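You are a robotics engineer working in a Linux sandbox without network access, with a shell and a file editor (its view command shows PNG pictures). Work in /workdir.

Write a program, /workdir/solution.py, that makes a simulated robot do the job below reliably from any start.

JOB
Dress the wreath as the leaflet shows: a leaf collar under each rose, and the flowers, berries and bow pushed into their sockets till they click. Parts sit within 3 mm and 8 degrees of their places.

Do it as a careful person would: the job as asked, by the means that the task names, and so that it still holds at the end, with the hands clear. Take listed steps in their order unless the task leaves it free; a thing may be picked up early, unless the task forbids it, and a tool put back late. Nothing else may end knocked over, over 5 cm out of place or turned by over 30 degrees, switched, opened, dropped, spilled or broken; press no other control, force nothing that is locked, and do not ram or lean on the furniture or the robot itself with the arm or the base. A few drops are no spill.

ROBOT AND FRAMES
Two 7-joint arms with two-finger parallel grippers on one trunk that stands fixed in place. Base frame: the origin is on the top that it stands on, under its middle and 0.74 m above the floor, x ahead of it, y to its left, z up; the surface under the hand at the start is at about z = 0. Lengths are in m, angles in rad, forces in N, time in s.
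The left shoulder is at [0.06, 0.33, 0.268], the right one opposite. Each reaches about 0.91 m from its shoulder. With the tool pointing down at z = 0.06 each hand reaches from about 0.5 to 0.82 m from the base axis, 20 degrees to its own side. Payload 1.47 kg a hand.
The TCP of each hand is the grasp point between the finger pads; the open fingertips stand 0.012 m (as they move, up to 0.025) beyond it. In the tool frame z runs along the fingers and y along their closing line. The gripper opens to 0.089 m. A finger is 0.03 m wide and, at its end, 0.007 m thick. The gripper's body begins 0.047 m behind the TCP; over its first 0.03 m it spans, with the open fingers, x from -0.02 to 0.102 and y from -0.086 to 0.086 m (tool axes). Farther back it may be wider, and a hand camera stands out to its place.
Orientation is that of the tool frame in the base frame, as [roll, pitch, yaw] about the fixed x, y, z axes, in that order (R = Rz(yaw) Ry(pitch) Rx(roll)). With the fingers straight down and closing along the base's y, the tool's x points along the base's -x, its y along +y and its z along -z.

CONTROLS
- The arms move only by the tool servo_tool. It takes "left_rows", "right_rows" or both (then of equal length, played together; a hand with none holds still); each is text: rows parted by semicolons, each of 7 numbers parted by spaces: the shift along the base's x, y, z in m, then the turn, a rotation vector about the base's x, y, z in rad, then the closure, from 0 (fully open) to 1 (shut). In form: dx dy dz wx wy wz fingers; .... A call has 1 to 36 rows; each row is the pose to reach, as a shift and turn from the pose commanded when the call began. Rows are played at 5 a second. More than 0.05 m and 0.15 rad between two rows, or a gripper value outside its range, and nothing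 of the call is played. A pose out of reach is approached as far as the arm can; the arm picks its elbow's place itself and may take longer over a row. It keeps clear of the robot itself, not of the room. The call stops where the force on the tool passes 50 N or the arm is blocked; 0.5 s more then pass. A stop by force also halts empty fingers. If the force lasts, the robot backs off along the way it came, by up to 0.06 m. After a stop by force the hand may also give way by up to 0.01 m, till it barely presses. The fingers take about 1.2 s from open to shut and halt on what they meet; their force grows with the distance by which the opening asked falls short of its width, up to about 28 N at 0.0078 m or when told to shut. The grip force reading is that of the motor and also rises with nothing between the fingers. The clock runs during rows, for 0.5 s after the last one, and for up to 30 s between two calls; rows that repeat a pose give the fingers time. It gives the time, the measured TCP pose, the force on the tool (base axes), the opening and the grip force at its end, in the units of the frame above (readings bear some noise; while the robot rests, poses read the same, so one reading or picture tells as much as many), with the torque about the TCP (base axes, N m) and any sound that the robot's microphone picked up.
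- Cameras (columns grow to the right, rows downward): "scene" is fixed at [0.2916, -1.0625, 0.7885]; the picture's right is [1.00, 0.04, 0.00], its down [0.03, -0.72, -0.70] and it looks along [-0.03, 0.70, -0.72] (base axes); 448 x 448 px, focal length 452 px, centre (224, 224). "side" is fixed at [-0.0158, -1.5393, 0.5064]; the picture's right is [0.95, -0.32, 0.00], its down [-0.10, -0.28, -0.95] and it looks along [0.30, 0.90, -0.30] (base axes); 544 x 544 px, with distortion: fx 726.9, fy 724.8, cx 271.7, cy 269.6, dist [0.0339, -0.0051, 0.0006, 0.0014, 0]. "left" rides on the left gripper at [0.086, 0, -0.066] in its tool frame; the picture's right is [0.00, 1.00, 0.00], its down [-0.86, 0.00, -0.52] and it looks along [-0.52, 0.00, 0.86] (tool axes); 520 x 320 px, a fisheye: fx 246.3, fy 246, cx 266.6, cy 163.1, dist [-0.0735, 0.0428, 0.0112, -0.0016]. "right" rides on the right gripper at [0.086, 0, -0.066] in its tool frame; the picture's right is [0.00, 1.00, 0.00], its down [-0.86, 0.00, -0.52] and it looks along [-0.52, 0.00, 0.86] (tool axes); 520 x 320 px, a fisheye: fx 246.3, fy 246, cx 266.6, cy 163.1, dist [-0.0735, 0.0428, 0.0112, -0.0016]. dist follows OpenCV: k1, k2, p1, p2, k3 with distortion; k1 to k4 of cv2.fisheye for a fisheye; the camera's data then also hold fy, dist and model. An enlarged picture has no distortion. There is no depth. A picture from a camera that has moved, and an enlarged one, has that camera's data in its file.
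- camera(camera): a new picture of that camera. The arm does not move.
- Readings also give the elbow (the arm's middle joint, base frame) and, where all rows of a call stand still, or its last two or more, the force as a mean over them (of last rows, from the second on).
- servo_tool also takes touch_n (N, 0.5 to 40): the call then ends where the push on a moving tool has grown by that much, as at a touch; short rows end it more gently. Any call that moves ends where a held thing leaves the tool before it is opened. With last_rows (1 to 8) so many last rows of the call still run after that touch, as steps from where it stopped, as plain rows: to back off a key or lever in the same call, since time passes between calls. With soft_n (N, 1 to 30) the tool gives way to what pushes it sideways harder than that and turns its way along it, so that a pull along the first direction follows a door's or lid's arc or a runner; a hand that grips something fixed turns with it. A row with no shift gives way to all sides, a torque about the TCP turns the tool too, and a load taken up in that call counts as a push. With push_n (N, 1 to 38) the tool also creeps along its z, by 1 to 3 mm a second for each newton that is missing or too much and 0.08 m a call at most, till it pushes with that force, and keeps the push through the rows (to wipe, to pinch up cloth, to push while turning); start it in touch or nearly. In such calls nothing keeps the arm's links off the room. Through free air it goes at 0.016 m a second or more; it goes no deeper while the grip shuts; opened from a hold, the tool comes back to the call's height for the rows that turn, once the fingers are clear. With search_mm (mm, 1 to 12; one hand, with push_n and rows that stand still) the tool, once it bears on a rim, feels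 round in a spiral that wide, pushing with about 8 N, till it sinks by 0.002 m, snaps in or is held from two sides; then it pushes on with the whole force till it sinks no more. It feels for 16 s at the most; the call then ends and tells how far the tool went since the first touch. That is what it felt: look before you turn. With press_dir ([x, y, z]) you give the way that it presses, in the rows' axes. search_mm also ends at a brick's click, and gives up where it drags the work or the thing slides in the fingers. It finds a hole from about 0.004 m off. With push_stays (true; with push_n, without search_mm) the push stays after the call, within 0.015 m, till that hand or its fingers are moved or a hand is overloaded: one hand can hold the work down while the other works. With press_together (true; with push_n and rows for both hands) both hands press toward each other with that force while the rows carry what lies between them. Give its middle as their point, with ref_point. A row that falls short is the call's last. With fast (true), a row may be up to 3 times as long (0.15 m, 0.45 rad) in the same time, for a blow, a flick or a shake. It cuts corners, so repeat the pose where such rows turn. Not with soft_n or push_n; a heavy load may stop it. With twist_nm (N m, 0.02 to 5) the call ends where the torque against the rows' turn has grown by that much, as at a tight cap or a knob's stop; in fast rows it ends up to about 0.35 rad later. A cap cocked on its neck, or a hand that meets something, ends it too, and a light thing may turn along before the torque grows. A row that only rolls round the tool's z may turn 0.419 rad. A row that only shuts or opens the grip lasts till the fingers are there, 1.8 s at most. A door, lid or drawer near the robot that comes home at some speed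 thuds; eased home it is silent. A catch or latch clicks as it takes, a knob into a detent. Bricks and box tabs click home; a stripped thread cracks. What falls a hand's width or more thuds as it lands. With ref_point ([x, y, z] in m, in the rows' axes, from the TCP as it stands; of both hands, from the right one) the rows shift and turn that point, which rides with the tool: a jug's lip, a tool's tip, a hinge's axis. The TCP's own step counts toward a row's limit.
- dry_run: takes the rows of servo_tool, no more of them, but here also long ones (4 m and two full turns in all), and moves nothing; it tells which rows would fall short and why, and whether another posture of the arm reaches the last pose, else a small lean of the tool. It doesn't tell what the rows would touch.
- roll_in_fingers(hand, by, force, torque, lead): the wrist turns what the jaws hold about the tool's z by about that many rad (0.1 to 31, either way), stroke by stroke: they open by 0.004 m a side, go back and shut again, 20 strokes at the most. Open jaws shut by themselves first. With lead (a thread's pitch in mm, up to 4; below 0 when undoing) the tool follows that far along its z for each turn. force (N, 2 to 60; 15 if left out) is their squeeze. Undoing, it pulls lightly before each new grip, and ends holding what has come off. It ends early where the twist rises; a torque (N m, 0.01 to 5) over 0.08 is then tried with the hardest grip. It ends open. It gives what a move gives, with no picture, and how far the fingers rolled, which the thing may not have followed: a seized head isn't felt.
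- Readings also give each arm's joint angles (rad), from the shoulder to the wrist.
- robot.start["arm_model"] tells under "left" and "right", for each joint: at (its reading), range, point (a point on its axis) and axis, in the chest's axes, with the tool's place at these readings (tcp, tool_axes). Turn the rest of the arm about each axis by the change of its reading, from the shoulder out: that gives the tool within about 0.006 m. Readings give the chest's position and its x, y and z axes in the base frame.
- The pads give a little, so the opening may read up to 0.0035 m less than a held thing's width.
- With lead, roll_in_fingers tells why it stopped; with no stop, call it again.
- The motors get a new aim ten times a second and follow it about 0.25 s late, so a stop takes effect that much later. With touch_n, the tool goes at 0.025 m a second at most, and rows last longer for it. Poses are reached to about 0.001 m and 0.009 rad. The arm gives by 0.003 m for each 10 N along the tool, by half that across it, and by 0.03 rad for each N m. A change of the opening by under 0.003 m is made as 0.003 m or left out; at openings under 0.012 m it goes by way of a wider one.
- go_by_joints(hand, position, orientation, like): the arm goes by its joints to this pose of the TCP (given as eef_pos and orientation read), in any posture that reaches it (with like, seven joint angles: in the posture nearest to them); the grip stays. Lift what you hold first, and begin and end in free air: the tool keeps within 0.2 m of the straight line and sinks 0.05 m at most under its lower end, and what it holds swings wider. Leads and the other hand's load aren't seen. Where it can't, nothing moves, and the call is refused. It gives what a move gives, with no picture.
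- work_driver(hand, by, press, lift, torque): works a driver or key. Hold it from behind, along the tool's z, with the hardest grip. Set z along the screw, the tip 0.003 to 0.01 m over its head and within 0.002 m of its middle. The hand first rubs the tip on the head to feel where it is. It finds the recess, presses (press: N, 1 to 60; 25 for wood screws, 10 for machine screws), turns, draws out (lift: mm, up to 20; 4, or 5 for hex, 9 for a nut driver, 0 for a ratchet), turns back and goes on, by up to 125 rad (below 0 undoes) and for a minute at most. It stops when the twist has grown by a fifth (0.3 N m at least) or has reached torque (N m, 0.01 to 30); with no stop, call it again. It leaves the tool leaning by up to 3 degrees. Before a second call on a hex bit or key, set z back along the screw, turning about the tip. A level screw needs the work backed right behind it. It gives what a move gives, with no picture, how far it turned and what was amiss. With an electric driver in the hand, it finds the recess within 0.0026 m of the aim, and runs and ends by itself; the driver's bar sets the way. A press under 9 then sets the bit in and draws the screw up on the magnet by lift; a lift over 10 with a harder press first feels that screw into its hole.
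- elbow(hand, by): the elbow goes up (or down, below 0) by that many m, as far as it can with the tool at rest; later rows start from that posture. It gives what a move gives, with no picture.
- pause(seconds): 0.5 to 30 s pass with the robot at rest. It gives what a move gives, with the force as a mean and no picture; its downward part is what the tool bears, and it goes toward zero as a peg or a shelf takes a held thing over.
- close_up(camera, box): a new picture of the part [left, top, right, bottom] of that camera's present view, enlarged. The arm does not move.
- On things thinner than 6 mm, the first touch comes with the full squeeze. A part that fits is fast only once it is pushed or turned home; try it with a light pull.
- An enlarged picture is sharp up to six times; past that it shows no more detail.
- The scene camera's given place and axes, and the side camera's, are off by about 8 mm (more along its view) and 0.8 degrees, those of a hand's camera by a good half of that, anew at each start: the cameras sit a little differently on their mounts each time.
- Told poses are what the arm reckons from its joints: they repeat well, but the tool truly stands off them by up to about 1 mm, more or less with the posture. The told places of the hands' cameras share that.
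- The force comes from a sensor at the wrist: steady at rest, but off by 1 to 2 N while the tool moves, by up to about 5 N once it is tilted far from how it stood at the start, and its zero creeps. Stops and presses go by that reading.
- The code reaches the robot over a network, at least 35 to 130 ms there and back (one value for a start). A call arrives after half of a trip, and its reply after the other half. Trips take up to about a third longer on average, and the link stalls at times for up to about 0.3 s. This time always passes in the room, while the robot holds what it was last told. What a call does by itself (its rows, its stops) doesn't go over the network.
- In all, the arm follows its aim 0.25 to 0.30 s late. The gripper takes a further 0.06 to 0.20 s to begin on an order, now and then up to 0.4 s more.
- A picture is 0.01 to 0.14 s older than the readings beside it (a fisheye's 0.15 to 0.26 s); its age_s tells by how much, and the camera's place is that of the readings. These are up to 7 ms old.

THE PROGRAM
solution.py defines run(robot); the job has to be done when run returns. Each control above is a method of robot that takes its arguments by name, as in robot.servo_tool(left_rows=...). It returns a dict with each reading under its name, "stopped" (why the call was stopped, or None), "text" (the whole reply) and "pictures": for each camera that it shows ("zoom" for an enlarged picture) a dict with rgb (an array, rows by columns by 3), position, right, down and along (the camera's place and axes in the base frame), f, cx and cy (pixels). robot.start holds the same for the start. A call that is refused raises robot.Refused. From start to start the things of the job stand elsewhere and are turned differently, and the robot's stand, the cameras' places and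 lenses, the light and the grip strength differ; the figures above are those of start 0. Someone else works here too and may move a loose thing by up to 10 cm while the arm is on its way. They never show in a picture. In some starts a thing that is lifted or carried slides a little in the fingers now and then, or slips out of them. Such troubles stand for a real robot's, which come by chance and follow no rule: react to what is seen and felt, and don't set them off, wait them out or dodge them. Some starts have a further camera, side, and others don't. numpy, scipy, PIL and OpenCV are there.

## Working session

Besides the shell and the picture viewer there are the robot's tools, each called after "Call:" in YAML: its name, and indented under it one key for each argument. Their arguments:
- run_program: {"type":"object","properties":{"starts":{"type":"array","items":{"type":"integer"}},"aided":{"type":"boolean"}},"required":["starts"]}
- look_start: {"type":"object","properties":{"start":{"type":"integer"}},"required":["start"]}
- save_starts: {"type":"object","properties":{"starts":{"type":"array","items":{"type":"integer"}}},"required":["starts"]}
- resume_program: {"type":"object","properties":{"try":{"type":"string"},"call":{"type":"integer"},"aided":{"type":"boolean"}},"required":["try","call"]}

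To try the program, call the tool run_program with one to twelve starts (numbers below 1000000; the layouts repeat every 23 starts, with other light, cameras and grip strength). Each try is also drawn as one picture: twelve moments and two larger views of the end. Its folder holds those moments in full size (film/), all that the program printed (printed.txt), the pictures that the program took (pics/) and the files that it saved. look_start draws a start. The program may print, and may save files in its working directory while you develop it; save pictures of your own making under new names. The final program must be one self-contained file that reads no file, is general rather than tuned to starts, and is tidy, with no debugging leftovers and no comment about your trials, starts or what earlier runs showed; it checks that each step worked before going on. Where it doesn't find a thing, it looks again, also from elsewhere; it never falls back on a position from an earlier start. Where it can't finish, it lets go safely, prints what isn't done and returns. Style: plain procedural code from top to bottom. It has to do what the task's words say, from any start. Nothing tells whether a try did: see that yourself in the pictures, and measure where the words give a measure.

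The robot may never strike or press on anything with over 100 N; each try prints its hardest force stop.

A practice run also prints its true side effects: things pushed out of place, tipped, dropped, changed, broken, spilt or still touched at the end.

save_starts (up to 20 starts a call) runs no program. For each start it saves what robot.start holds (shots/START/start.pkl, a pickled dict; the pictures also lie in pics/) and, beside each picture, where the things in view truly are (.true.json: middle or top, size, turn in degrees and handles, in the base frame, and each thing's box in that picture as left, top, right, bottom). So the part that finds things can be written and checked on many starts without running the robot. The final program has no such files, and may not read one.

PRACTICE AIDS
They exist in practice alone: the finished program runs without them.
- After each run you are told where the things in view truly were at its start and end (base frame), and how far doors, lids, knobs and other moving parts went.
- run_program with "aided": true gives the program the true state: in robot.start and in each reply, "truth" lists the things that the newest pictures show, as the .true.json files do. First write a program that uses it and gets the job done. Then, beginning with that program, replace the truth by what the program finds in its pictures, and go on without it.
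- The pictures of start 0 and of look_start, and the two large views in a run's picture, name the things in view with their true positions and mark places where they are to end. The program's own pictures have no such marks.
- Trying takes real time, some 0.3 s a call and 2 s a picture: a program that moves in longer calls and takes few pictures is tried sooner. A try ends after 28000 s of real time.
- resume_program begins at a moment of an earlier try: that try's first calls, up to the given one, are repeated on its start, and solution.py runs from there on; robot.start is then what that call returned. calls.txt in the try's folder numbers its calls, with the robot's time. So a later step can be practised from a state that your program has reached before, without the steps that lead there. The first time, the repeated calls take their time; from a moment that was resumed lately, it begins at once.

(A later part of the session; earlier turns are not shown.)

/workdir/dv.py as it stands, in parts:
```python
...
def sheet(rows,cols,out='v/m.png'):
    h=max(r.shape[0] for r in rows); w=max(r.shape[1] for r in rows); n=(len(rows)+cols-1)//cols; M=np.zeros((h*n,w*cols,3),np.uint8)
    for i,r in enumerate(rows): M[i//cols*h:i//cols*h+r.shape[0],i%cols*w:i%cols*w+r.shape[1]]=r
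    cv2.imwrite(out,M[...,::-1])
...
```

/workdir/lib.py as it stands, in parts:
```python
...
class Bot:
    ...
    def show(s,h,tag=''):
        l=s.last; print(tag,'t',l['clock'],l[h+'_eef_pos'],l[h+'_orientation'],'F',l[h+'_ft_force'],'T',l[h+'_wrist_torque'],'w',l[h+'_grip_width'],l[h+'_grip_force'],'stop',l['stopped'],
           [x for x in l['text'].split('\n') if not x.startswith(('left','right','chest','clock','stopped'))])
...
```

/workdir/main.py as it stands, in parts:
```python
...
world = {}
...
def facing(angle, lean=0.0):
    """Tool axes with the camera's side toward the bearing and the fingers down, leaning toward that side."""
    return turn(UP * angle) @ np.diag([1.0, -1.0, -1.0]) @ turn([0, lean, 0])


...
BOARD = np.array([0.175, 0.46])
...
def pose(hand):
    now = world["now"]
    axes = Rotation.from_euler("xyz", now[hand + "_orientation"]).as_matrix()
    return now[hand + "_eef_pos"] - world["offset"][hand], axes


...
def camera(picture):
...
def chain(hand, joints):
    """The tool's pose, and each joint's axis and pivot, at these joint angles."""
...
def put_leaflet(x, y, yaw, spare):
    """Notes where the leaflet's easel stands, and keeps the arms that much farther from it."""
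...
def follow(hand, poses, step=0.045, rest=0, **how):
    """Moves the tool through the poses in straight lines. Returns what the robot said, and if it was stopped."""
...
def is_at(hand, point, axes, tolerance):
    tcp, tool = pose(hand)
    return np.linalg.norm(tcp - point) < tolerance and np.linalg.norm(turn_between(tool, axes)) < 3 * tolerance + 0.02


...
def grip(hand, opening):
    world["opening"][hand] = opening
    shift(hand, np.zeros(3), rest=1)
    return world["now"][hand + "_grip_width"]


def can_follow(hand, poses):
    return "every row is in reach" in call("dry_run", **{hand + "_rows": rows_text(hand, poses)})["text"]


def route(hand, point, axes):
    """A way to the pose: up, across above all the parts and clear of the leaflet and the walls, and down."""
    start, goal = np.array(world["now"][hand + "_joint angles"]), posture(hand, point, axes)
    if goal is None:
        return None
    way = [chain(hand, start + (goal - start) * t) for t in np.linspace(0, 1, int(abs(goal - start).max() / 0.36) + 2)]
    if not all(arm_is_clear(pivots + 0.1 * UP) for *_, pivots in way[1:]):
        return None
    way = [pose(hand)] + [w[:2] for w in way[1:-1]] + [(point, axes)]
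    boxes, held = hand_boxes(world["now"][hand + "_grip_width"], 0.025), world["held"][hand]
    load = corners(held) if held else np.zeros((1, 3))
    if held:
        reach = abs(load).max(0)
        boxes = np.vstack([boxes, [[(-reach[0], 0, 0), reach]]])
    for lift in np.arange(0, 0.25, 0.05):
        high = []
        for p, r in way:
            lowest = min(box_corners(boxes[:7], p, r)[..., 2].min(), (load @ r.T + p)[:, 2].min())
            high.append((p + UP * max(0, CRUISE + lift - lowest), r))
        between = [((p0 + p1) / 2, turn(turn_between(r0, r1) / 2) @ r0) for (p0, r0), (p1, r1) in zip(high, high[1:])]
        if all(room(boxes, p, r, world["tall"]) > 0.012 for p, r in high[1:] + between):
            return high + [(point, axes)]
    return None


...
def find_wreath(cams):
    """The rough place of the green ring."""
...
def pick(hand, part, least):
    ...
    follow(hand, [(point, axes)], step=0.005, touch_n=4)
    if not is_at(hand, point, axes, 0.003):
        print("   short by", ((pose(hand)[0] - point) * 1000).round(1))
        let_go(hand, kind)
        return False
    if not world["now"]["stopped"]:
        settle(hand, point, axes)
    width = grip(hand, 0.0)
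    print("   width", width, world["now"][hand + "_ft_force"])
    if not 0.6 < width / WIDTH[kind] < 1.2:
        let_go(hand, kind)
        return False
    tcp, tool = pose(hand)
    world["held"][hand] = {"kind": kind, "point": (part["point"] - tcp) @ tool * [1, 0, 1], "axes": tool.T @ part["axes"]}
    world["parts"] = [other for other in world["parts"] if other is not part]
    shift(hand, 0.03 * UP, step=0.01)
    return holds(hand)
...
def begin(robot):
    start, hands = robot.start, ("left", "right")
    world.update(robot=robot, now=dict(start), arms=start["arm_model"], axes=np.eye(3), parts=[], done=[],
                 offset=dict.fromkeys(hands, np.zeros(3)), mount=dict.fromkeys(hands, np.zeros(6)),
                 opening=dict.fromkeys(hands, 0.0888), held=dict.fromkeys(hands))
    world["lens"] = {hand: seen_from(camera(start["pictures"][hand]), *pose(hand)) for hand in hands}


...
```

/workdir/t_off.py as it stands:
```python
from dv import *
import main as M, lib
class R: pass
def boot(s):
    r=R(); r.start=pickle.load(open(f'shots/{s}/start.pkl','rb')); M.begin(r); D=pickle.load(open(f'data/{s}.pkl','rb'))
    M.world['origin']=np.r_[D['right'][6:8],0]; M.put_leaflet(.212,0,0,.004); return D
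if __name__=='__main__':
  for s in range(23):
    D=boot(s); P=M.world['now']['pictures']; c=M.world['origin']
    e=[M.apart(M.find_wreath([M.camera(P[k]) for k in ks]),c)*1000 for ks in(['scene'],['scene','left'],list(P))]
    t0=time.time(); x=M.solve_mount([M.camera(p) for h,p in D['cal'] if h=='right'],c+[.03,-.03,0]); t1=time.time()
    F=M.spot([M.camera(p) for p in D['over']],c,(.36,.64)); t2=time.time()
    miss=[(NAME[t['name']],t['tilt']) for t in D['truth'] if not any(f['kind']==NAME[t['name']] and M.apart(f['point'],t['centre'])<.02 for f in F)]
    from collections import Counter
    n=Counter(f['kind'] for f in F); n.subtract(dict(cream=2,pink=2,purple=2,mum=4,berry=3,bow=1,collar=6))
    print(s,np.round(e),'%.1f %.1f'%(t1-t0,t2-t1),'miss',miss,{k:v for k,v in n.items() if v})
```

View /workdir/runs/012_start0/film.png

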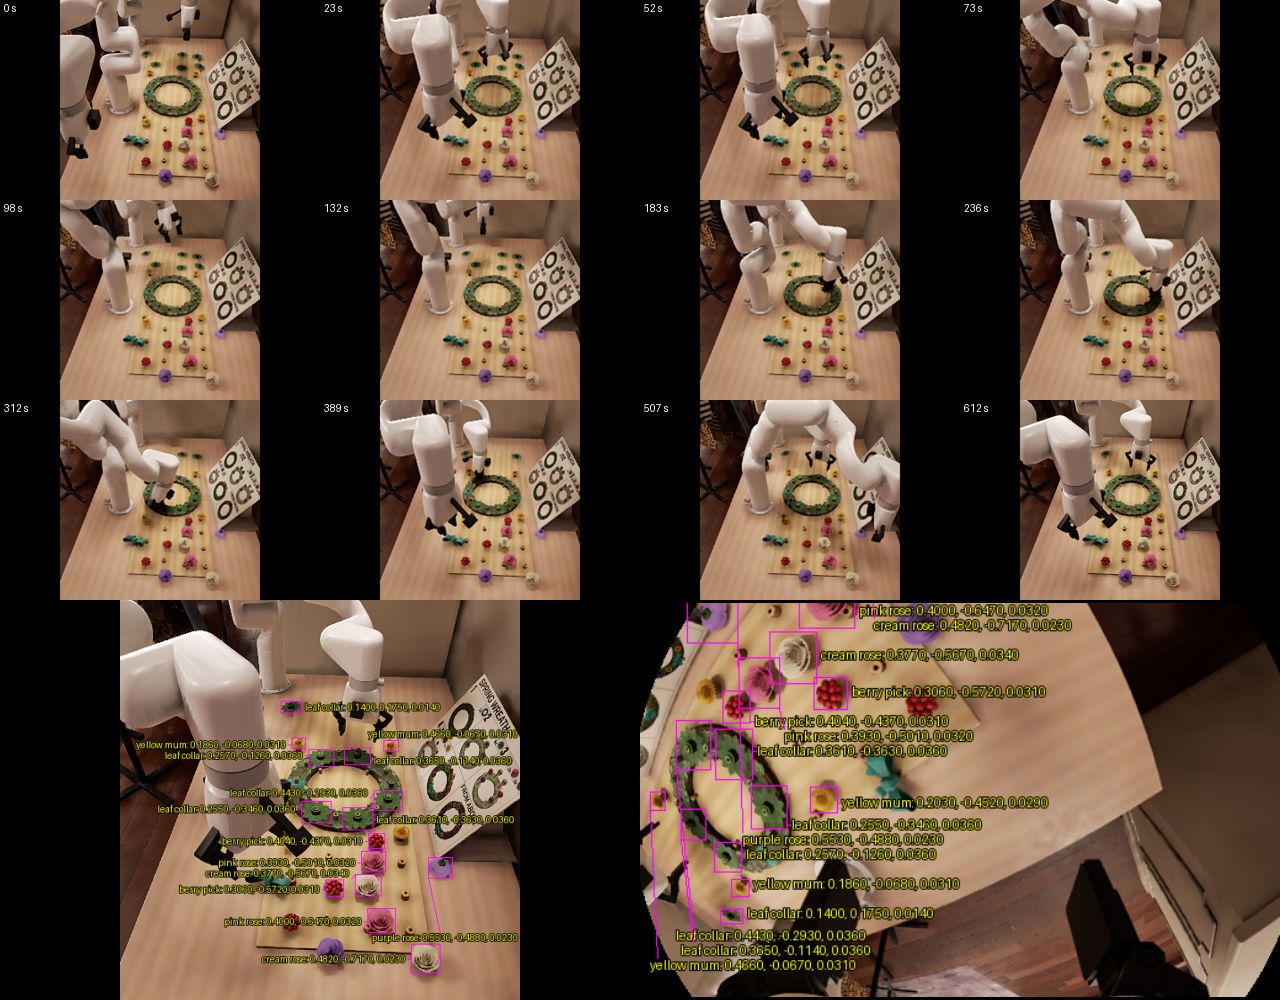

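```bash
cd /workdir && ls runs/012_start0 runs/012_start0/film; head -c 1500 runs/012_start0/calls.txt; echo; grep -n -i "stop\|block" runs/012_start0/calls.txt | cut -c1-400 | head -20
```

```text
runs/012_start0:
calls.txt
film
film.png
pics
printed.txt
solution.py

runs/012_start0/film:
00_0s.png
01_23s.png
02_52s.png
03_73s.png
04_98s.png
05_132s.png
06_183s.png
07_236s.png
08_312s.png
09_389s.png
10_507s.png
11_612s.png
1 0.2 s dry_run
2 5.9 s servo_tool
3 7.7 s servo_tool
4 7.8 s dry_run
5 12.7 s servo_tool
6 17.5 s servo_tool
7 17.6 s close_up
8 17.7 s dry_run
9 22.6 s servo_tool
10 22.6 s close_up
11 22.8 s dry_run
12 27.6 s servo_tool
13 27.7 s close_up
14 27.9 s dry_run
15 33.3 s servo_tool
16 33.4 s close_up
17 33.8 s dry_run
18 33.9 s dry_run
19 34.0 s dry_run
20 34.1 s dry_run
21 37.5 s servo_tool
22 37.6 s camera
23 37.7 s camera
24 37.9 s camera
25 38.1 s dry_run
26 41.5 s servo_tool
27 41.6 s dry_run
28 46.8 s servo_tool
29 46.9 s close_up
30 47.1 s dry_run
31 51.9 s servo_tool
32 52.0 s close_up
33 52.1 s dry_run
34 57.0 s servo_tool
35 57.0 s close_up
36 57.2 s dry_run
37 62.6 s servo_tool
38 62.7 s close_up
39 63.2 s dry_run
40 68.0 s servo_tool
41 68.1 s dry_run
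42 73.1 s servo_tool
43 75.5 s servo_tool
44 75.6 s close_up
45 75.8 s dry_run
46 81.2 s servo_tool
47 81.3 s close_up
48 81.4 s dry_run
49 86.9 s servo_tool
50 87.0 s close_up
51 87.1 s dry_run
52 92.3 s servo_tool
53 92.4 s close_up
54 92.9 s dry_run
55 97.7 s servo_tool
56 99.2 s servo_tool
57 99.2 s camera
58 99.4 s dry_run
59 104.2 s servo_tool
60 108.8 s servo_tool
61 111.9 s servo_tool
62 112.0 s camera
63 113.5 s servo_tool
64 113.7 s dry_run
65 115.9 s servo_tool
66 116.0 s camera
67 116.1 s dry_run
68 121.3 s servo_tool
69 121.4 s camera
70 121.5 s dry_run
71 126.4 s servo_tool
72 126.4 s camera
73 127.5 s servo_tool
74 127.6 s dry_run
75 132.3 s servo_tool
76 132.3 s camera
77 132.5 s dry_run
78 137.3 s serv
```

```bash
cd /workdir && python - <<'E'
import cv2,numpy as np,glob
ims=[cv2.imread('start0/pics/000_side.png'),cv2.imread('runs/012_start0/film/04_98s.png')]
print([i.shape for i in ims]); print(sorted(glob.glob('runs/012_start0/pics/*'))[:40])
h=544
ims=[cv2.resize(i,(int(i.shape[1]*h/i.shape[0]),h)) for i in ims]
cv2.imwrite('v/m.png',np.hstack(ims))
E
```

```text
[(544, 544, 3), (400, 640, 3)]
['runs/012_start0/pics/000_left.json', 'runs/012_start0/pics/000_left.png', 'runs/012_start0/pics/000_right.json', 'runs/012_start0/pics/000_right.png', 'runs/012_start0/pics/000_scene.json', 'runs/012_start0/pics/000_scene.png', 'runs/012_start0/pics/000_side.json', 'runs/012_start0/pics/000_side.png', 'runs/012_start0/pics/009_zoom.json', 'runs/012_start0/pics/009_zoom.png', 'runs/012_start0/pics/013_zoom.json', 'runs/012_start0/pics/013_zoom.png', 'runs/012_start0/pics/017_zoom.json', 'runs/012_start0/pics/017_zoom.png', 'runs/012_start0/pics/022_zoom.json', 'runs/012_start0/pics/022_zoom.png', 'runs/012_start0/pics/028_scene.json', 'runs/012_start0/pics/028_scene.png',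 'runs/012_start0/pics/029_left.json', 'runs/012_start0/pics/029_left.png', 'runs/012_start0/pics/030_right.json', 'runs/012_start0/pics/030_right.png', 'runs/012_start0/pics/036_zoom.json', 'runs/012_start0/pics/036_zoom.png', 'runs/012_start0/pics/040_zoom.json', 'runs/012_start0/pics/040_zoom.png', 'runs/012_start0/pics/044_zoom.json', 'runs/012_start0/pics/044_zoom.png', 'runs/012_start0/pics/048_zoom.json', 'runs/012_start0/pics/048_zoom.png', 'runs/012_start0/pics/056_zoom.json', 'runs/012_start0/pics/056_zoom.png', 'runs/012_start0/pics/060_zoom.json', 'runs/012_start0/pics/060_zoom.png', 'runs/012_start0/pics/064_zoom.json', 'runs/012_start0/pics/064_zoom.png', 'runs/012_start0/pics/068_zoom.json', 'runs/012_start0/pics/068_zoom.png', 'runs/012_start0/pics/073_right.json', 'runs/012_start0/pics/073_right.png']
```

View /workdir/v/m.png

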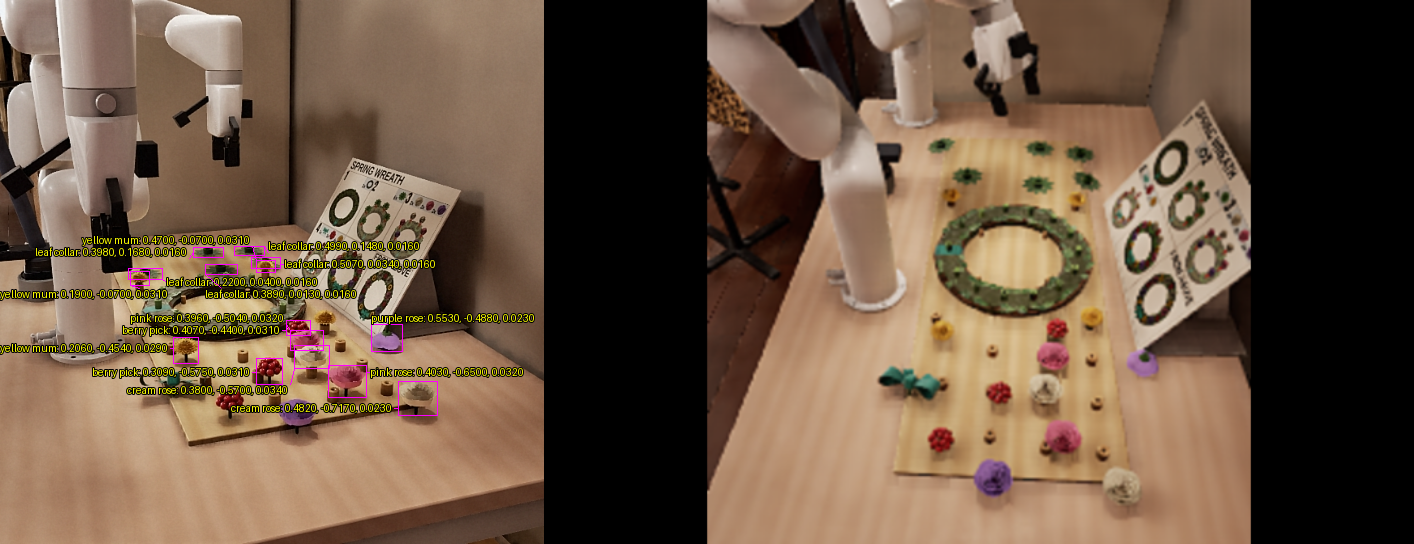

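```bash
cd /workdir
cat > devtail.py <<'E'


# ---- development logging (not part of the final program)
import pickle as _pickle, time as _time
_plain_call, _plain_run, _count = call, run, [0]
_log = []


def call(name, **arguments):
    reply = _plain_call(name, **arguments)
    _count[0] += 1
    import traceback
    who = ">".join(f.name for f in traceback.extract_stack()[-9:-1] if f.filename.endswith("solution.py") and f.name not in ("run", "follow"))
    now = world["now"]
    with open("log.txt", "a") as f:
        short = {k: (v if len(str(v)) < 70 else "%d rows, last %s" % (v.count(";") + 1, v.split(";")[-1])) for k, v in arguments.items()}
        f.write("#%d %.1f %s %s %s\n" % (_count[0], now["clock"], who, name, short))
        if name == "dry_run":
            if "every row" not in reply["text"]:
                f.write("    " + reply["text"][:400].replace("\n", " | ") + "\n")
        elif name not in ("camera", "close_up"):
            for hand in ("left", "right"):
                if hand + "_rows" in arguments or arguments.get("hand") == hand:
                    f.write("    %s pos %s rpy %s F %s T %s w %s q %s\n" % (hand, now[hand + "_eef_pos"], now[hand + "_orientation"], now[hand + "_ft_force"], now[hand + "_wrist_torque"], now[hand + "_grip_width"], now[hand + "_joint angles"]))
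            for line in reply["text"].split("\n"):
                if not line.startswith(("left_", "right_", "clock", "chest", "stops so far")):
                    f.write("    | " + line[:300] + "\n")
    if "leant" in reply["text"] or "blocked" in reply["text"] or "passed its limit" in reply["text"]:
        print("   !!! call", _count[0], who, [l[:150] for l in reply["text"].split("\n") if "leant" in l or "stopped" in l])
    return reply


_plain_print = print


def print(*a):
    _plain_print("#%d" % _count[0], *a)
    with open("log.txt", "a") as f:
        _plain_print("  >>>", *a, file=f)
E
cat > mk.sh <<'E'
#!/bin/bash
# usage: mk.sh [experiment.py]
cd /workdir; cat main.py devtail.py $1 > solution.py; python -c "import ast;ast.parse(open('solution.py').read())"
E
chmod +x mk.sh
cat > x_room.py <<'E'


def run(robot):
    begin(robot)
    world["origin"] = find_wreath([camera(p) for p in robot.start["pictures"].values()])
    put_leaflet(0.21, 0, 0, 0.025)
    out = []
    for pos, a, lean in (((0.2, -0.68, 0.3), 1.0, 2.0), ((0.2, -0.68, 0.3), 1.0, 2.5), ((0.38, -0.62, 0.35), 1.4, 2.3), ((0.3, -0.62, 0.35), 0.2, 2.3)):
        R = facing(a, lean)
        try:
            r = call("go_by_joints", hand="right", position=list(pos), orientation=Rotation.from_matrix(R).as_euler("xyz").tolist())
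            out.append(call("camera", camera="right")["pictures"]["right"])
        except robot.Refused as e:
            print(e)
    _pickle.dump(out, open("views.pkl", "wb"))
E
./mk.sh x_room.py
```

```text
(no output)
```

Call:
run_program:
  starts: [0,1,5]

```text
start 0: the program ran to its end; ended at 0 s after 4 calls; force stops 0; side effects: none; picture: runs/013_start0/film.png
truly, at the start (base frame, m): leaf collar middle [0.22, 0.04, 0.016], turned -90.0 degrees; leaf collar middle [0.144, 0.173, 0.014], turned -56.0 degrees; leaf collar middle [0.389, 0.013, 0.016], turned 155.0 degrees; leaf collar middle [0.398, 0.168, 0.016], turned 100.0 degrees; leaf collar middle [0.507, 0.034, 0.016], turned -110.0 degrees; leaf collar middle [0.499, 0.148, 0.016], turned -7.0 degrees; yellow mum middle [0.19, -0.07, 0.031], turned -90.0 degrees; purple rose middle [0.553, -0.488, 0.023], turned 54.0 degrees; berry pick middle [0.407, -0.44, 0.031], turned -81.0 degrees; pink rose middle [0.403, -0.65, 0.032], turned 120.0 degrees; yellow mum middle [0.47, -0.07, 0.031], turned -90.0 degrees; cream rose middle [0.482, -0.717, 0.023], turned 105.0 degrees; berry pick middle [0.309, -0.575, 0.031], turned -82.0 degrees; cream rose middle [0.38, -0.57, 0.034], turned -90.0 degrees; yellow mum middle [0.206, -0.454, 0.029], turned -78.0 degrees; pink rose middle [0.396, -0.504, 0.032], turned -104.0 degrees
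truly, at the end (base frame, m): leaf collar middle [0.22, 0.04, 0.016], turned -90.0 degrees; leaf collar middle [0.144, 0.173, 0.014], turned -56.0 degrees; leaf collar middle [0.389, 0.013, 0.016], turned 155.0 degrees; leaf collar middle [0.398, 0.168, 0.016], turned 100.0 degrees; leaf collar middle [0.507, 0.034, 0.016], turned -110.0 degrees; leaf collar middle [0.499, 0.148, 0.016], turned -7.0 degrees; yellow mum middle [0.19, -0.07, 0.031], turned -90.0 degrees; purple rose middle [0.553, -0.488, 0.023], turned 54.0 degrees; berry pick middle [0.407, -0.44, 0.031], turned -81.0 degrees; pink rose middle [0.403, -0.65, 0.032], turned 120.0 degrees; yellow mum middle [0.47, -0.07, 0.031], turned -90.0 degrees; cream rose middle [0.482, -0.717, 0.023], turned 105.0 degrees; berry pick middle [0.309, -0.575, 0.031], turned -82.0 degrees; cream rose middle [0.38, -0.57, 0.034], turned -90.0 degrees; yellow mum middle [0.206, -0.454, 0.029], turned -78.0 degrees; pink rose middle [0.396, -0.504, 0.032], turned -104.0 degrees
#0 it found no way there; nothing moved
#0 it found no way there; nothing moved
#0 it found no way there; nothing moved
#0 it found no way there; nothing moved

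start 1: the program ran to its end; ended at 0 s after 4 calls; force stops 0; side effects: none; picture: runs/013_start1/film.png
truly, at the start (base frame, m): leaf collar middle [0.27, 0.09, 0.016], turned -90.0 degrees; leaf collar middle [0.343, 0.285, 0.013], turned -99.0 degrees; leaf collar middle [0.38, 0.09, 0.016], turned -56.0 degrees; leaf collar middle [0.45, 0.273, 0.016], turned -179.0 degrees; leaf collar middle [0.538, 0.096, 0.016], turned 2.0 degrees; leaf collar middle [0.572, 0.225, 0.013], turned -123.0 degrees; yellow mum middle [0.347, 0.2, 0.029], turned -63.0 degrees; purple rose middle [0.515, -0.44, 0.034], turned -90.0 degrees; berry pick middle [0.349, -0.48, 0.031], turned -30.0 degrees; pink rose middle [0.548, -0.53, 0.032], turned -149.0 degrees; yellow mum middle [0.52, -0.02, 0.031], turned -90.0 degrees; cream rose middle [0.566, -0.64, 0.023], turned -179.0 degrees; berry pick middle [0.238, -0.595, 0.031], turned -120.0 degrees; cream rose middle [0.43, -0.52, 0.034], turned -90.0 degrees; yellow mum middle [0.359, -0.406, 0.029], turned -47.0 degrees; pink rose middle [0.43, -0.435, 0.034], turned -90.0 degrees
truly, at the end (base frame, m): leaf collar middle [0.27, 0.09, 0.016], turned -90.0 degrees; leaf collar middle [0.343, 0.285, 0.013], turned -99.0 degrees; leaf collar middle [0.38, 0.09, 0.016], turned -56.0 degrees; leaf collar middle [0.45, 0.273, 0.016], turned -179.0 degrees; leaf collar middle [0.538, 0.096, 0.016], turned 2.0 degrees; leaf collar middle [0.572, 0.225, 0.013], turned -123.0 degrees; yellow mum middle [0.347, 0.2, 0.029], turned -63.0 degrees; purple rose middle [0.515, -0.44, 0.034], turned -90.0 degrees; berry pick middle [0.349, -0.48, 0.031], turned -30.0 degrees; pink rose middle [0.548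, -0.53, 0.032], turned -149.0 degrees; yellow mum middle [0.52, -0.02, 0.031], turned -90.0 degrees; cream rose middle [0.566, -0.64, 0.023], turned -179.0 degrees; berry pick middle [0.238, -0.595, 0.031], turned -120.0 degrees; cream rose middle [0.43, -0.52, 0.034], turned -90.0 degrees; yellow mum middle [0.359, -0.406, 0.029], turned -47.0 degrees; pink rose middle [0.43, -0.435, 0.034], turned -90.0 degrees
#0 it found no way there; nothing moved
#0 it found no way there; nothing moved
#0 it found no way there; nothing moved
#0 it found no way there; nothing moved

start 5: the program ran to its end; ended at 1 s after 4 calls; force stops 0; side effects: none; picture: runs/013_start5/film.png
truly, at the start (base frame, m): leaf collar middle [0.141, 0.014, 0.013], turned -6.0 degrees; leaf collar middle [0.135, 0.163, 0.012], turned -21.0 degrees; leaf collar middle [0.33, 0.04, 0.016], turned -56.0 degrees; leaf collar middle [0.337, 0.199, 0.016], turned -149.0 degrees; leaf collar middle [0.486, 0.062, 0.016], turned 89.0 degrees; leaf collar middle [0.466, 0.235, 0.013], turned 122.0 degrees; yellow mum middle [0.244, 0.018, 0.029], turned 97.0 degrees; purple rose middle [0.524, -0.489, 0.023], turned 97.0 degrees; berry pick middle [0.362, -0.635, 0.031], turned 77.0 degrees; pink rose middle [0.5, -0.574, 0.032], turned 7.0 degrees; yellow mum middle [0.47, -0.07, 0.031], turned -90.0 degrees; cream rose middle [0.452, -0.706, 0.023], turned -80.0 degrees; berry pick middle [0.15, -0.555, 0.022], turned 143.0 degrees; cream rose middle [0.145, -0.444, 0.023], turned 76.0 degrees; yellow mum middle [0.24, -0.712, 0.02], turned 1.0 degrees; pink rose middle [0.38, -0.485, 0.034], turned -90.0 degrees
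truly, at the end (base frame, m): leaf collar middle [0.141, 0.014, 0.013], turned -6.0 degrees; leaf collar middle [0.135, 0.163, 0.012], turned -21.0 degrees; leaf collar middle [0.33, 0.04, 0.016], turned -56.0 degrees; leaf collar middle [0.337, 0.199, 0.016], turned -149.0 degrees; leaf collar middle [0.486, 0.062, 0.016], turned 89.0 degrees; leaf collar middle [0.466, 0.235, 0.013], turned 122.0 degrees; yellow mum middle [0.244, 0.018, 0.029], turned 97.0 degrees; purple rose middle [0.524, -0.489, 0.023], turned 97.0 degrees; berry pick middle [0.362, -0.635, 0.031], turned 77.0 degrees; pink rose middle [0.5, -0.574, 0.032], turned 7.0 degrees; yellow mum middle [0.47, -0.07, 0.031], turned -90.0 degrees; cream rose middle [0.452, -0.706, 0.023], turned -80.0 degrees; berry pick middle [0.15, -0.555, 0.022], turned 143.0 degrees; cream rose middle [0.145, -0.444, 0.023], turned 76.0 degrees; yellow mum middle [0.24, -0.712, 0.02], turned 1.0 degrees; pink rose middle [0.38, -0.485, 0.034], turned -90.0 degrees
#0 it found no way there; nothing moved
#0 it found no way there; nothing moved
#0 it found no way there; nothing moved
#0 it found no way there; nothing moved
```

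```bash
cd /workdir && cat > x_room.py <<'E'


def run(robot):
    begin(robot)
    world["origin"] = find_wreath([camera(p) for p in robot.start["pictures"].values()])
    put_leaflet(0.21, 0, 0, 0.025)
    out = []
    for pos, a, lean in (((0.42, -0.68, 0.42), -0.1, 1.45), ((0.42, -0.52, 0.42), 0.5, 1.4), ((0.40, -0.36, 0.42), 0.9, 1.4),((0.36, -0.36, 0.42), 1.3, 1.3)):
        R = facing(a + np.pi, -lean)
        p0, R0 = pose("right")
        follow("right", [(np.array(pos), R)], rest=1)
        print(pose("right")[0], is_at("right", np.array(pos), R, 0.01))
        out.append(call("camera", camera="right")["pictures"]["right"])
    _pickle.dump(out, open("views.pkl", "wb"))
E
./mk.sh x_room.py
```

```text
(no output)
```

Call:
run_program:
  starts: [0,1]

```text
start 0: the program ran to its end; ended at 9 s after 8 calls; force stops 0; side effects: none; picture: runs/014_start0/film.png
truly, at the start (base frame, m): leaf collar middle [0.22, 0.04, 0.016], turned -90.0 degrees; leaf collar middle [0.144, 0.173, 0.014], turned -56.0 degrees; leaf collar middle [0.389, 0.013, 0.016], turned 155.0 degrees; leaf collar middle [0.398, 0.168, 0.016], turned 100.0 degrees; leaf collar middle [0.507, 0.034, 0.016], turned -110.0 degrees; leaf collar middle [0.499, 0.148, 0.016], turned -7.0 degrees; yellow mum middle [0.19, -0.07, 0.031], turned -90.0 degrees; purple rose middle [0.553, -0.488, 0.023], turned 54.0 degrees; berry pick middle [0.407, -0.44, 0.031], turned -81.0 degrees; pink rose middle [0.403, -0.65, 0.032], turned 120.0 degrees; yellow mum middle [0.47, -0.07, 0.031], turned -90.0 degrees; cream rose middle [0.482, -0.717, 0.023], turned 105.0 degrees; berry pick middle [0.309, -0.575, 0.031], turned -82.0 degrees; cream rose middle [0.38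, -0.57, 0.034], turned -90.0 degrees; yellow mum middle [0.206, -0.454, 0.029], turned -78.0 degrees; pink rose middle [0.396, -0.504, 0.032], turned -104.0 degrees
truly, at the end (base frame, m): leaf collar middle [0.22, 0.04, 0.016], turned -90.0 degrees; leaf collar middle [0.144, 0.173, 0.014], turned -56.0 degrees; leaf collar middle [0.389, 0.013, 0.016], turned 155.0 degrees; leaf collar middle [0.398, 0.168, 0.016], turned 100.0 degrees; leaf collar middle [0.507, 0.034, 0.016], turned -110.0 degrees; leaf collar middle [0.499, 0.148, 0.016], turned -7.0 degrees; yellow mum middle [0.19, -0.07, 0.031], turned -90.0 degrees; purple rose middle [0.553, -0.488, 0.023], turned 54.0 degrees; berry pick middle [0.407, -0.44, 0.031], turned -81.0 degrees; pink rose middle [0.403, -0.65, 0.032], turned 120.0 degrees; yellow mum middle [0.47, -0.07, 0.031], turned -90.0 degrees; cream rose middle [0.482, -0.717, 0.023], turned 105.0 degrees; berry pick middle [0.309, -0.575, 0.031], turned -82.0 degrees; cream rose middle [0.38, -0.57, 0.034], turned -90.0 degrees; yellow mum middle [0.206, -0.454, 0.029], turned -78.0 degrees; pink rose middle [0.396, -0.504, 0.032], turned -104.0 degrees
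#1 [ 0.4198 -0.6798  0.4201] True
#3 [ 0.42   -0.5206  0.4197] True
#5 [ 0.4006 -0.3594  0.4201] True
#7 [ 0.3595 -0.3601  0.4204] True

start 1: the program ran to its end; ended at 9 s after 8 calls; force stops 0; side effects: none; picture: runs/014_start1/film.png
truly, at the start (base frame, m): leaf collar middle [0.27, 0.09, 0.016], turned -90.0 degrees; leaf collar middle [0.343, 0.285, 0.013], turned -99.0 degrees; leaf collar middle [0.38, 0.09, 0.016], turned -56.0 degrees; leaf collar middle [0.45, 0.273, 0.016], turned -179.0 degrees; leaf collar middle [0.538, 0.096, 0.016], turned 2.0 degrees; leaf collar middle [0.572, 0.225, 0.013], turned -123.0 degrees; yellow mum middle [0.347, 0.2, 0.029], turned -63.0 degrees; purple rose middle [0.515, -0.44, 0.034], turned -90.0 degrees; berry pick middle [0.349, -0.48, 0.031], turned -30.0 degrees; pink rose middle [0.548, -0.53, 0.032], turned -149.0 degrees; yellow mum middle [0.52, -0.02, 0.031], turned -90.0 degrees; cream rose middle [0.566, -0.64, 0.023], turned -179.0 degrees; berry pick middle [0.238, -0.595, 0.031], turned -120.0 degrees; cream rose middle [0.43, -0.52, 0.034], turned -90.0 degrees; yellow mum middle [0.359, -0.406, 0.029], turned -47.0 degrees; pink rose middle [0.43, -0.435, 0.034], turned -90.0 degrees
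truly, at the end (base frame, m): leaf collar middle [0.27, 0.09, 0.016], turned -90.0 degrees; leaf collar middle [0.343, 0.285, 0.013], turned -99.0 degrees; leaf collar middle [0.38, 0.09, 0.016], turned -56.0 degrees; leaf collar middle [0.45, 0.273, 0.016], turned -179.0 degrees; leaf collar middle [0.538, 0.096, 0.016], turned 2.0 degrees; leaf collar middle [0.572, 0.225, 0.013], turned -123.0 degrees; yellow mum middle [0.347, 0.2, 0.029], turned -63.0 degrees; purple rose middle [0.515, -0.44, 0.034], turned -90.0 degrees; berry pick middle [0.349, -0.48, 0.031], turned -30.0 degrees; pink rose middle [0.548, -0.53, 0.032], turned -149.0 degrees; yellow mum middle [0.52, -0.02, 0.031], turned -90.0 degrees; cream rose middle [0.566, -0.64, 0.023], turned -179.0 degrees; berry pick middle [0.238, -0.595, 0.031], turned -120.0 degrees; cream rose middle [0.43, -0.52, 0.034], turned -90.0 degrees; yellow mum middle [0.359, -0.406, 0.029], turned -47.0 degrees; pink rose middle [0.43, -0.435, 0.034], turned -90.0 degrees
#1 [ 0.4203 -0.6804  0.4201] True
#3 [ 0.419  -0.5194  0.4202] True
#5 [ 0.4003 -0.3604  0.4197] True
#7 [ 0.3601 -0.3598  0.4201] True
```

```bash
cd /workdir && python - <<'E'
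from dv import *
rows=[]
for s in (0,1):
    for p in pickle.load(open(f'runs/014_start{s}/views.pkl','rb')):
        rows.append((255*(p['rgb'][::-1,::-1]/255.)**.6).astype(np.uint8))
sheet(rows,3)
E
```

```text
(no output)
```

View /workdir/v/m.png

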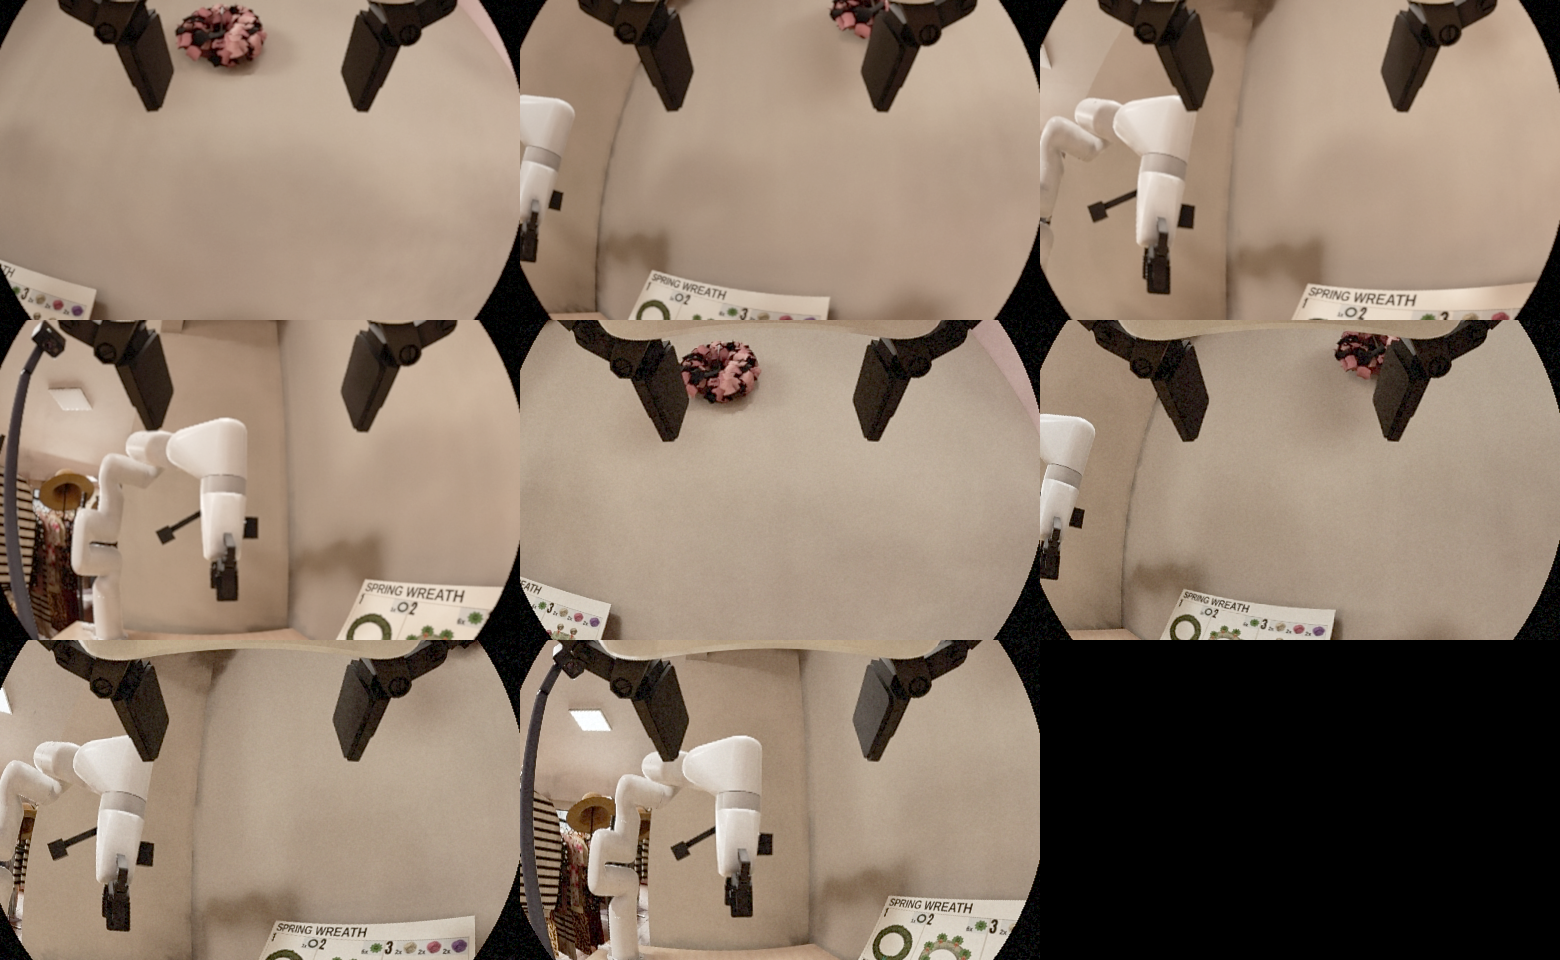

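```bash
cd /workdir && cat > solution.py <<'E'
import pickle
def run(robot):
    print(robot.start["text"][:1800])
    for c in ("scene","side","left"):
        robot.camera(camera=c)
E
```

```text
(no output)
```

Call:
resume_program:
  try: "012_start0"
  call: 21

```text
start 0: the program ran to its end; ended at 38 s after 3 calls; force stops 1, the hardest at 72 N; side effects: none; picture: runs/015_start0/film.png
truly, at the start (base frame, m): leaf collar middle [0.22, 0.04, 0.016], turned -90.0 degrees; leaf collar middle [0.144, 0.173, 0.014], turned -56.0 degrees; leaf collar middle [0.389, 0.013, 0.016], turned 155.0 degrees; leaf collar middle [0.398, 0.168, 0.016], turned 100.0 degrees; leaf collar middle [0.507, 0.034, 0.016], turned -110.0 degrees; leaf collar middle [0.499, 0.148, 0.016], turned -7.0 degrees; yellow mum middle [0.19, -0.07, 0.031], turned -90.0 degrees; purple rose middle [0.553, -0.488, 0.023], turned 54.0 degrees; berry pick middle [0.407, -0.44, 0.031], turned -81.0 degrees; pink rose middle [0.403, -0.65, 0.032], turned 120.0 degrees; yellow mum middle [0.47, -0.07, 0.031], turned -90.0 degrees; cream rose middle [0.482, -0.717, 0.023], turned 105.0 degrees; berry pick middle [0.309, -0.575, 0.031], turned -82.0 degrees; cream rose middle [0.38, -0.57, 0.034], turned -90.0 degrees; yellow mum middle [0.206, -0.454, 0.029], turned -78.0 degrees; pink rose middle [0.396, -0.504, 0.032], turned -104.0 degrees
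truly, at the end (base frame, m): leaf collar middle [0.22, 0.04, 0.016], turned -90.0 degrees; leaf collar middle [0.144, 0.173, 0.014], turned -56.0 degrees; leaf collar middle [0.389, 0.013, 0.016], turned 155.0 degrees; leaf collar middle [0.398, 0.168, 0.016], turned 100.0 degrees; leaf collar middle [0.507, 0.034, 0.016], turned -110.0 degrees; leaf collar middle [0.499, 0.148, 0.016], turned -7.0 degrees; yellow mum middle [0.19, -0.07, 0.031], turned -90.0 degrees; purple rose middle [0.553, -0.488, 0.023], turned 54.0 degrees; berry pick middle [0.407, -0.44, 0.031], turned -81.0 degrees; pink rose middle [0.403, -0.65, 0.032], turned 120.0 degrees; yellow mum middle [0.47, -0.07, 0.031], turned -90.0 degrees; cream rose middle [0.482, -0.717, 0.023], turned 105.0 degrees; berry pick middle [0.309, -0.575, 0.031], turned -82.0 degrees; cream rose middle [0.38, -0.57, 0.034], turned -90.0 degrees; yellow mum middle [0.206, -0.454, 0.029], turned -78.0 degrees; pink rose middle [0.396, -0.504, 0.032], turned -104.0 degrees
clock: 37.5
left_eef_pos: [0.3292, -0.2339, 0.2194]
left_orientation: [3.123, -0.552, -1.122]
left_ft_force: [-0.5, 1.6, -0.5]
left_wrist_torque: [-0.21, -0.08, -0.02]
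left_grip_width: 0.0888
left_grip_force: 0.1
left_joint angles: [1.019, 0.22, 0.106, 2.023, -0.003, 0.347, -0.009]
left_elbow: [0.1149, 0.2288, 0.5418]
right_eef_pos: [0.3563, -0.3262, 0.2512]
right_orientation: [-3.023, -0.347, 0.103]
right_ft_force: [-0.5, 0.6, 0.1]
right_wrist_torque: [-0.06, -0.04, -0.03]
right_grip_width: 0.0888
right_grip_force: 0.1
right_joint angles: [-0.311, -0.939, 0.162, 2.784, 0.407, 1.021, -0.485]
right_elbow: [-0.1338, -0.2591, 0.483]
right joints allow a turn about the tool's z of: [3.142, -3.84]
chest position: [-0.0, 0.0005, 0.268]
chest axes: [[1.0, 0.0002, 0.0001], [-0.0002, 1.0, 0.0], [-0.0001, 0.0, 1.0]]
stops so far: 1, the hardest at 72 N
stopped in row 15 (left hand): the force on the tool passed its limit at 72 N (the readings are from after the stop) (hand on the other arm); the commanded pose is now the measured one
```

Call:
resume_program:
  try: "012_start0"
  call: 40

```text
start 0: the program ran to its end; ended at 68 s after 3 calls; force stops 1, the hardest at 72 N; side effects: none; picture: runs/016_start0/film.png
truly, at the start (base frame, m): leaf collar middle [0.22, 0.04, 0.016], turned -90.0 degrees; leaf collar middle [0.144, 0.173, 0.014], turned -56.0 degrees; leaf collar middle [0.389, 0.013, 0.016], turned 155.0 degrees; leaf collar middle [0.398, 0.168, 0.016], turned 100.0 degrees; leaf collar middle [0.507, 0.034, 0.016], turned -110.0 degrees; leaf collar middle [0.499, 0.148, 0.016], turned -7.0 degrees; yellow mum middle [0.19, -0.07, 0.031], turned -90.0 degrees; purple rose middle [0.553, -0.488, 0.023], turned 54.0 degrees; berry pick middle [0.407, -0.44, 0.031], turned -81.0 degrees; pink rose middle [0.403, -0.65, 0.032], turned 120.0 degrees; yellow mum middle [0.47, -0.07, 0.031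], turned -90.0 degrees; cream rose middle [0.482, -0.717, 0.023], turned 105.0 degrees; berry pick middle [0.309, -0.575, 0.031], turned -82.0 degrees; cream rose middle [0.38, -0.57, 0.034], turned -90.0 degrees; yellow mum middle [0.206, -0.454, 0.029], turned -78.0 degrees; pink rose middle [0.396, -0.504, 0.032], turned -104.0 degrees
truly, at the end (base frame, m): leaf collar middle [0.22, 0.04, 0.016], turned -90.0 degrees; leaf collar middle [0.144, 0.173, 0.014], turned -56.0 degrees; leaf collar middle [0.389, 0.013, 0.016], turned 155.0 degrees; leaf collar middle [0.398, 0.168, 0.016], turned 100.0 degrees; leaf collar middle [0.507, 0.034, 0.016], turned -110.0 degrees; leaf collar middle [0.499, 0.148, 0.016], turned -7.0 degrees; yellow mum middle [0.19, -0.07, 0.031], turned -90.0 degrees; purple rose middle [0.553, -0.488, 0.023], turned 54.0 degrees; berry pick middle [0.407, -0.44, 0.031], turned -81.0 degrees; pink rose middle [0.403, -0.65, 0.032], turned 120.0 degrees; yellow mum middle [0.47, -0.07, 0.031], turned -90.0 degrees; cream rose middle [0.482, -0.717, 0.023], turned 105.0 degrees; berry pick middle [0.309, -0.575, 0.031], turned -82.0 degrees; cream rose middle [0.38, -0.57, 0.034], turned -90.0 degrees; yellow mum middle [0.206, -0.454, 0.029], turned -78.0 degrees; pink rose middle [0.396, -0.504, 0.032], turned -104.0 degrees
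clock: 68.0
left_eef_pos: [0.5105, 0.1369, 0.5633]
left_orientation: [-3.12, -0.752, -0.374]
left_ft_force: [-0.3, -0.4, -0.1]
left_wrist_torque: [0.03, -0.05, 0.05]
left_grip_width: 0.0888
left_grip_force: 0.1
left_joint angles: [0.531, -0.377, -0.073, 1.784, -0.12, 0.988, 0.113]
left_elbow: [0.0109, 0.3628, 0.5598]
right_eef_pos: [0.1809, -0.6907, 0.3185]
right_orientation: [3.095, -0.012, -0.587]
right_ft_force: [0.0, 0.1, 0.4]
right_wrist_torque: [-0.01, -0.01, 0.01]
right_grip_width: 0.0888
right_grip_force: 0.1
right_joint angles: [-0.899, -0.382, -0.274, 2.152, -0.14, 1.326, -0.536]
right_elbow: [0.0102, -0.2901, 0.559]
left joints allow a turn about the tool's z of: [3.491, -3.142]
the left forearm leant on something, up to 34 N
chest position: [0.0002, 0.0002, 0.268]
chest axes: [[1.0, 0.0, 0.0], [0.0, 1.0, 0.0], [0.0, 0.0, 1.0]]
stops so far: 2, the hardest at 72 N
stopped in row 17 (left hand): the arm was blocked (forearm on something outside); the commanded pose is now the measured one
```

```bash
cd /workdir
python - <<'E'
from t_off import *
D=boot(0)
for h in ('left','right'):
    a=M.world['arms'][h]
    for k in a: print(h,k,np.round(a[k],3).tolist() if not isinstance(a[k],(str,dict)) else a[k])
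    t,R,sp,pv=M.chain(h,np.zeros(7)); print(t,R,sp,pv,sep='\n')
E
```

```text
left at [0.766, 0.084, 0.098, 1.788, -0.01, 1.269, -2.273]
left range [[-3.054, 3.054], [-2.025, 2.059], [-3.054, 3.054], [-0.052, 3.159], [-3.054, 3.054], [-1.658, 3.107], [-3.054, 3.054]]
left point [[0.06, 0.33, 0.0], [0.06, 0.33, 0.0], [0.078, 0.313, 0.292], [0.112, 0.273, 0.288], [0.339, 0.007, 0.26], [0.339, 0.007, 0.26], [0.388, -0.051, 0.163]]
left axis [[0.0, 0.0, -1.0], [0.693, 0.721, 0.0], [-0.061, 0.058, -0.996], [0.76, 0.65, -0.008], [-0.619, 0.727, 0.296], [0.762, 0.648, 0.002], [-0.002, -0.001, 1.0]]Traceback (most recent call last):
  File "<stdin>", line 5, in <module>
    return _wrapfunc(a, 'round', decimals=decimals, out=out)
    return _wrapit(obj, method, *args, **kwds)
    result = getattr(arr, method)(*args, **kwds)
numpy._core._exceptions._UFuncOutputCastingError: Cannot cast ufunc 'multiply' output from dtype('float64') to dtype('bool') with casting rule 'same_kind'
```

```bash
cd /workdir && python - <<'E'
from t_off import *
D=boot(0)
for h in ('left','right'):
    a=M.world['arms'][h]
    print({k:a[k] for k in a if k not in('point','range')})
    t,R,sp,pv=M.chain(h,np.zeros(7)); print(t,R,sp,pv,sep='\n')
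E
```

```text
{'at': [0.76585, 0.0843, 0.09756, 1.78792, -0.0103, 1.26938, -2.27329], 'axis': [[0.0, 0.0, -1.0], [0.6932, 0.7208, 0.0], [-0.0607, 0.0584, -0.9964], [0.7599, 0.65, -0.0082], [-0.619, 0.7273, 0.2965], [0.7619, 0.6477, 0.0016], [-0.0015, -0.0007, 1.0]], 'slides': [False, False, False, False, False, False, False], 'tcp': [0.3888, -0.0508, 0.0133], 'tool_axes': [[-1.0, -0.0021, -0.0015], [-0.0021, 1.0, 0.0007], [0.0015, 0.0007, -1.0]]}
[-0.0407  0.3302  1.1504]
[[-1.     -0.0002 -0.0001]
 [ 0.0002 -1.     -0.    ]
 [-0.0001 -0.      1.    ]]
[[ 0.      0.     -1.    ]
 [ 0.      1.      0.    ]
 [-0.      0.     -1.    ]
 [ 0.0001  1.      0.    ]
 [ 0.     -0.0001 -1.    ]
 [ 0.0002  1.      0.    ]
 [ 0.0001  0.     -1.    ]]
[[ 0.0602  0.3302  0.268 ]
 [ 0.0602  0.3302  0.268 ]
 [ 0.0602  0.3302  0.561 ]
 [ 0.1127  0.3302  0.561 ]
 [ 0.0352  0.3302  0.9036]
 [ 0.0352  0.3302  0.9036]
 [-0.0407  0.3302  1.0006]]
{'at': [-1.39382, -0.26459, -0.14015, 2.14379, -0.03892, 1.26083, 1.6249], 'axis': [[0.0, 0.0, 1.0], [0.9844, 0.1761, 0.0], [-0.046, 0.2574, 0.9652], [0.9985, 0.0417, 0.0365], [0.0509, -0.9508, -0.3057], [0.9986, 0.0536, -0.0005], [-0.0005, 0.0006, -1.0]], 'slides': [False, False, False, False, False, False, False], 'tcp': [0.0678, -0.7304, 0.0186], 'tool_axes': [[-1.0, 0.0005, 0.0005], [0.0005, 1.0, 0.0006], [-0.0005, 0.0006, -1.0]]}
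[-0.0409 -0.3298  1.1503]
[[-1.      0.0002 -0.0002]
 [-0.0002 -1.      0.    ]
 [-0.0002  0.      1.    ]]
[[ 0.      0.      1.    ]
 [-0.      1.      0.    ]
 [ 0.      0.      1.    ]
 [-0.0001  1.     -0.    ]
 [-0.0001  0.      1.    ]
 [-0.0002  1.     -0.    ]
 [-0.0002  0.      1.    ]]
[[ 0.0602 -0.3298  0.268 ]
 [ 0.0602 -0.3298  0.268 ]
 [ 0.0602 -0.3298  0.561 ]
 [ 0.1127 -0.3298  0.561 ]
 [ 0.0352 -0.3298  0.9034]
 [ 0.0352 -0.3298  0.9034]
 [-0.0408 -0.3298  1.0005]]
```

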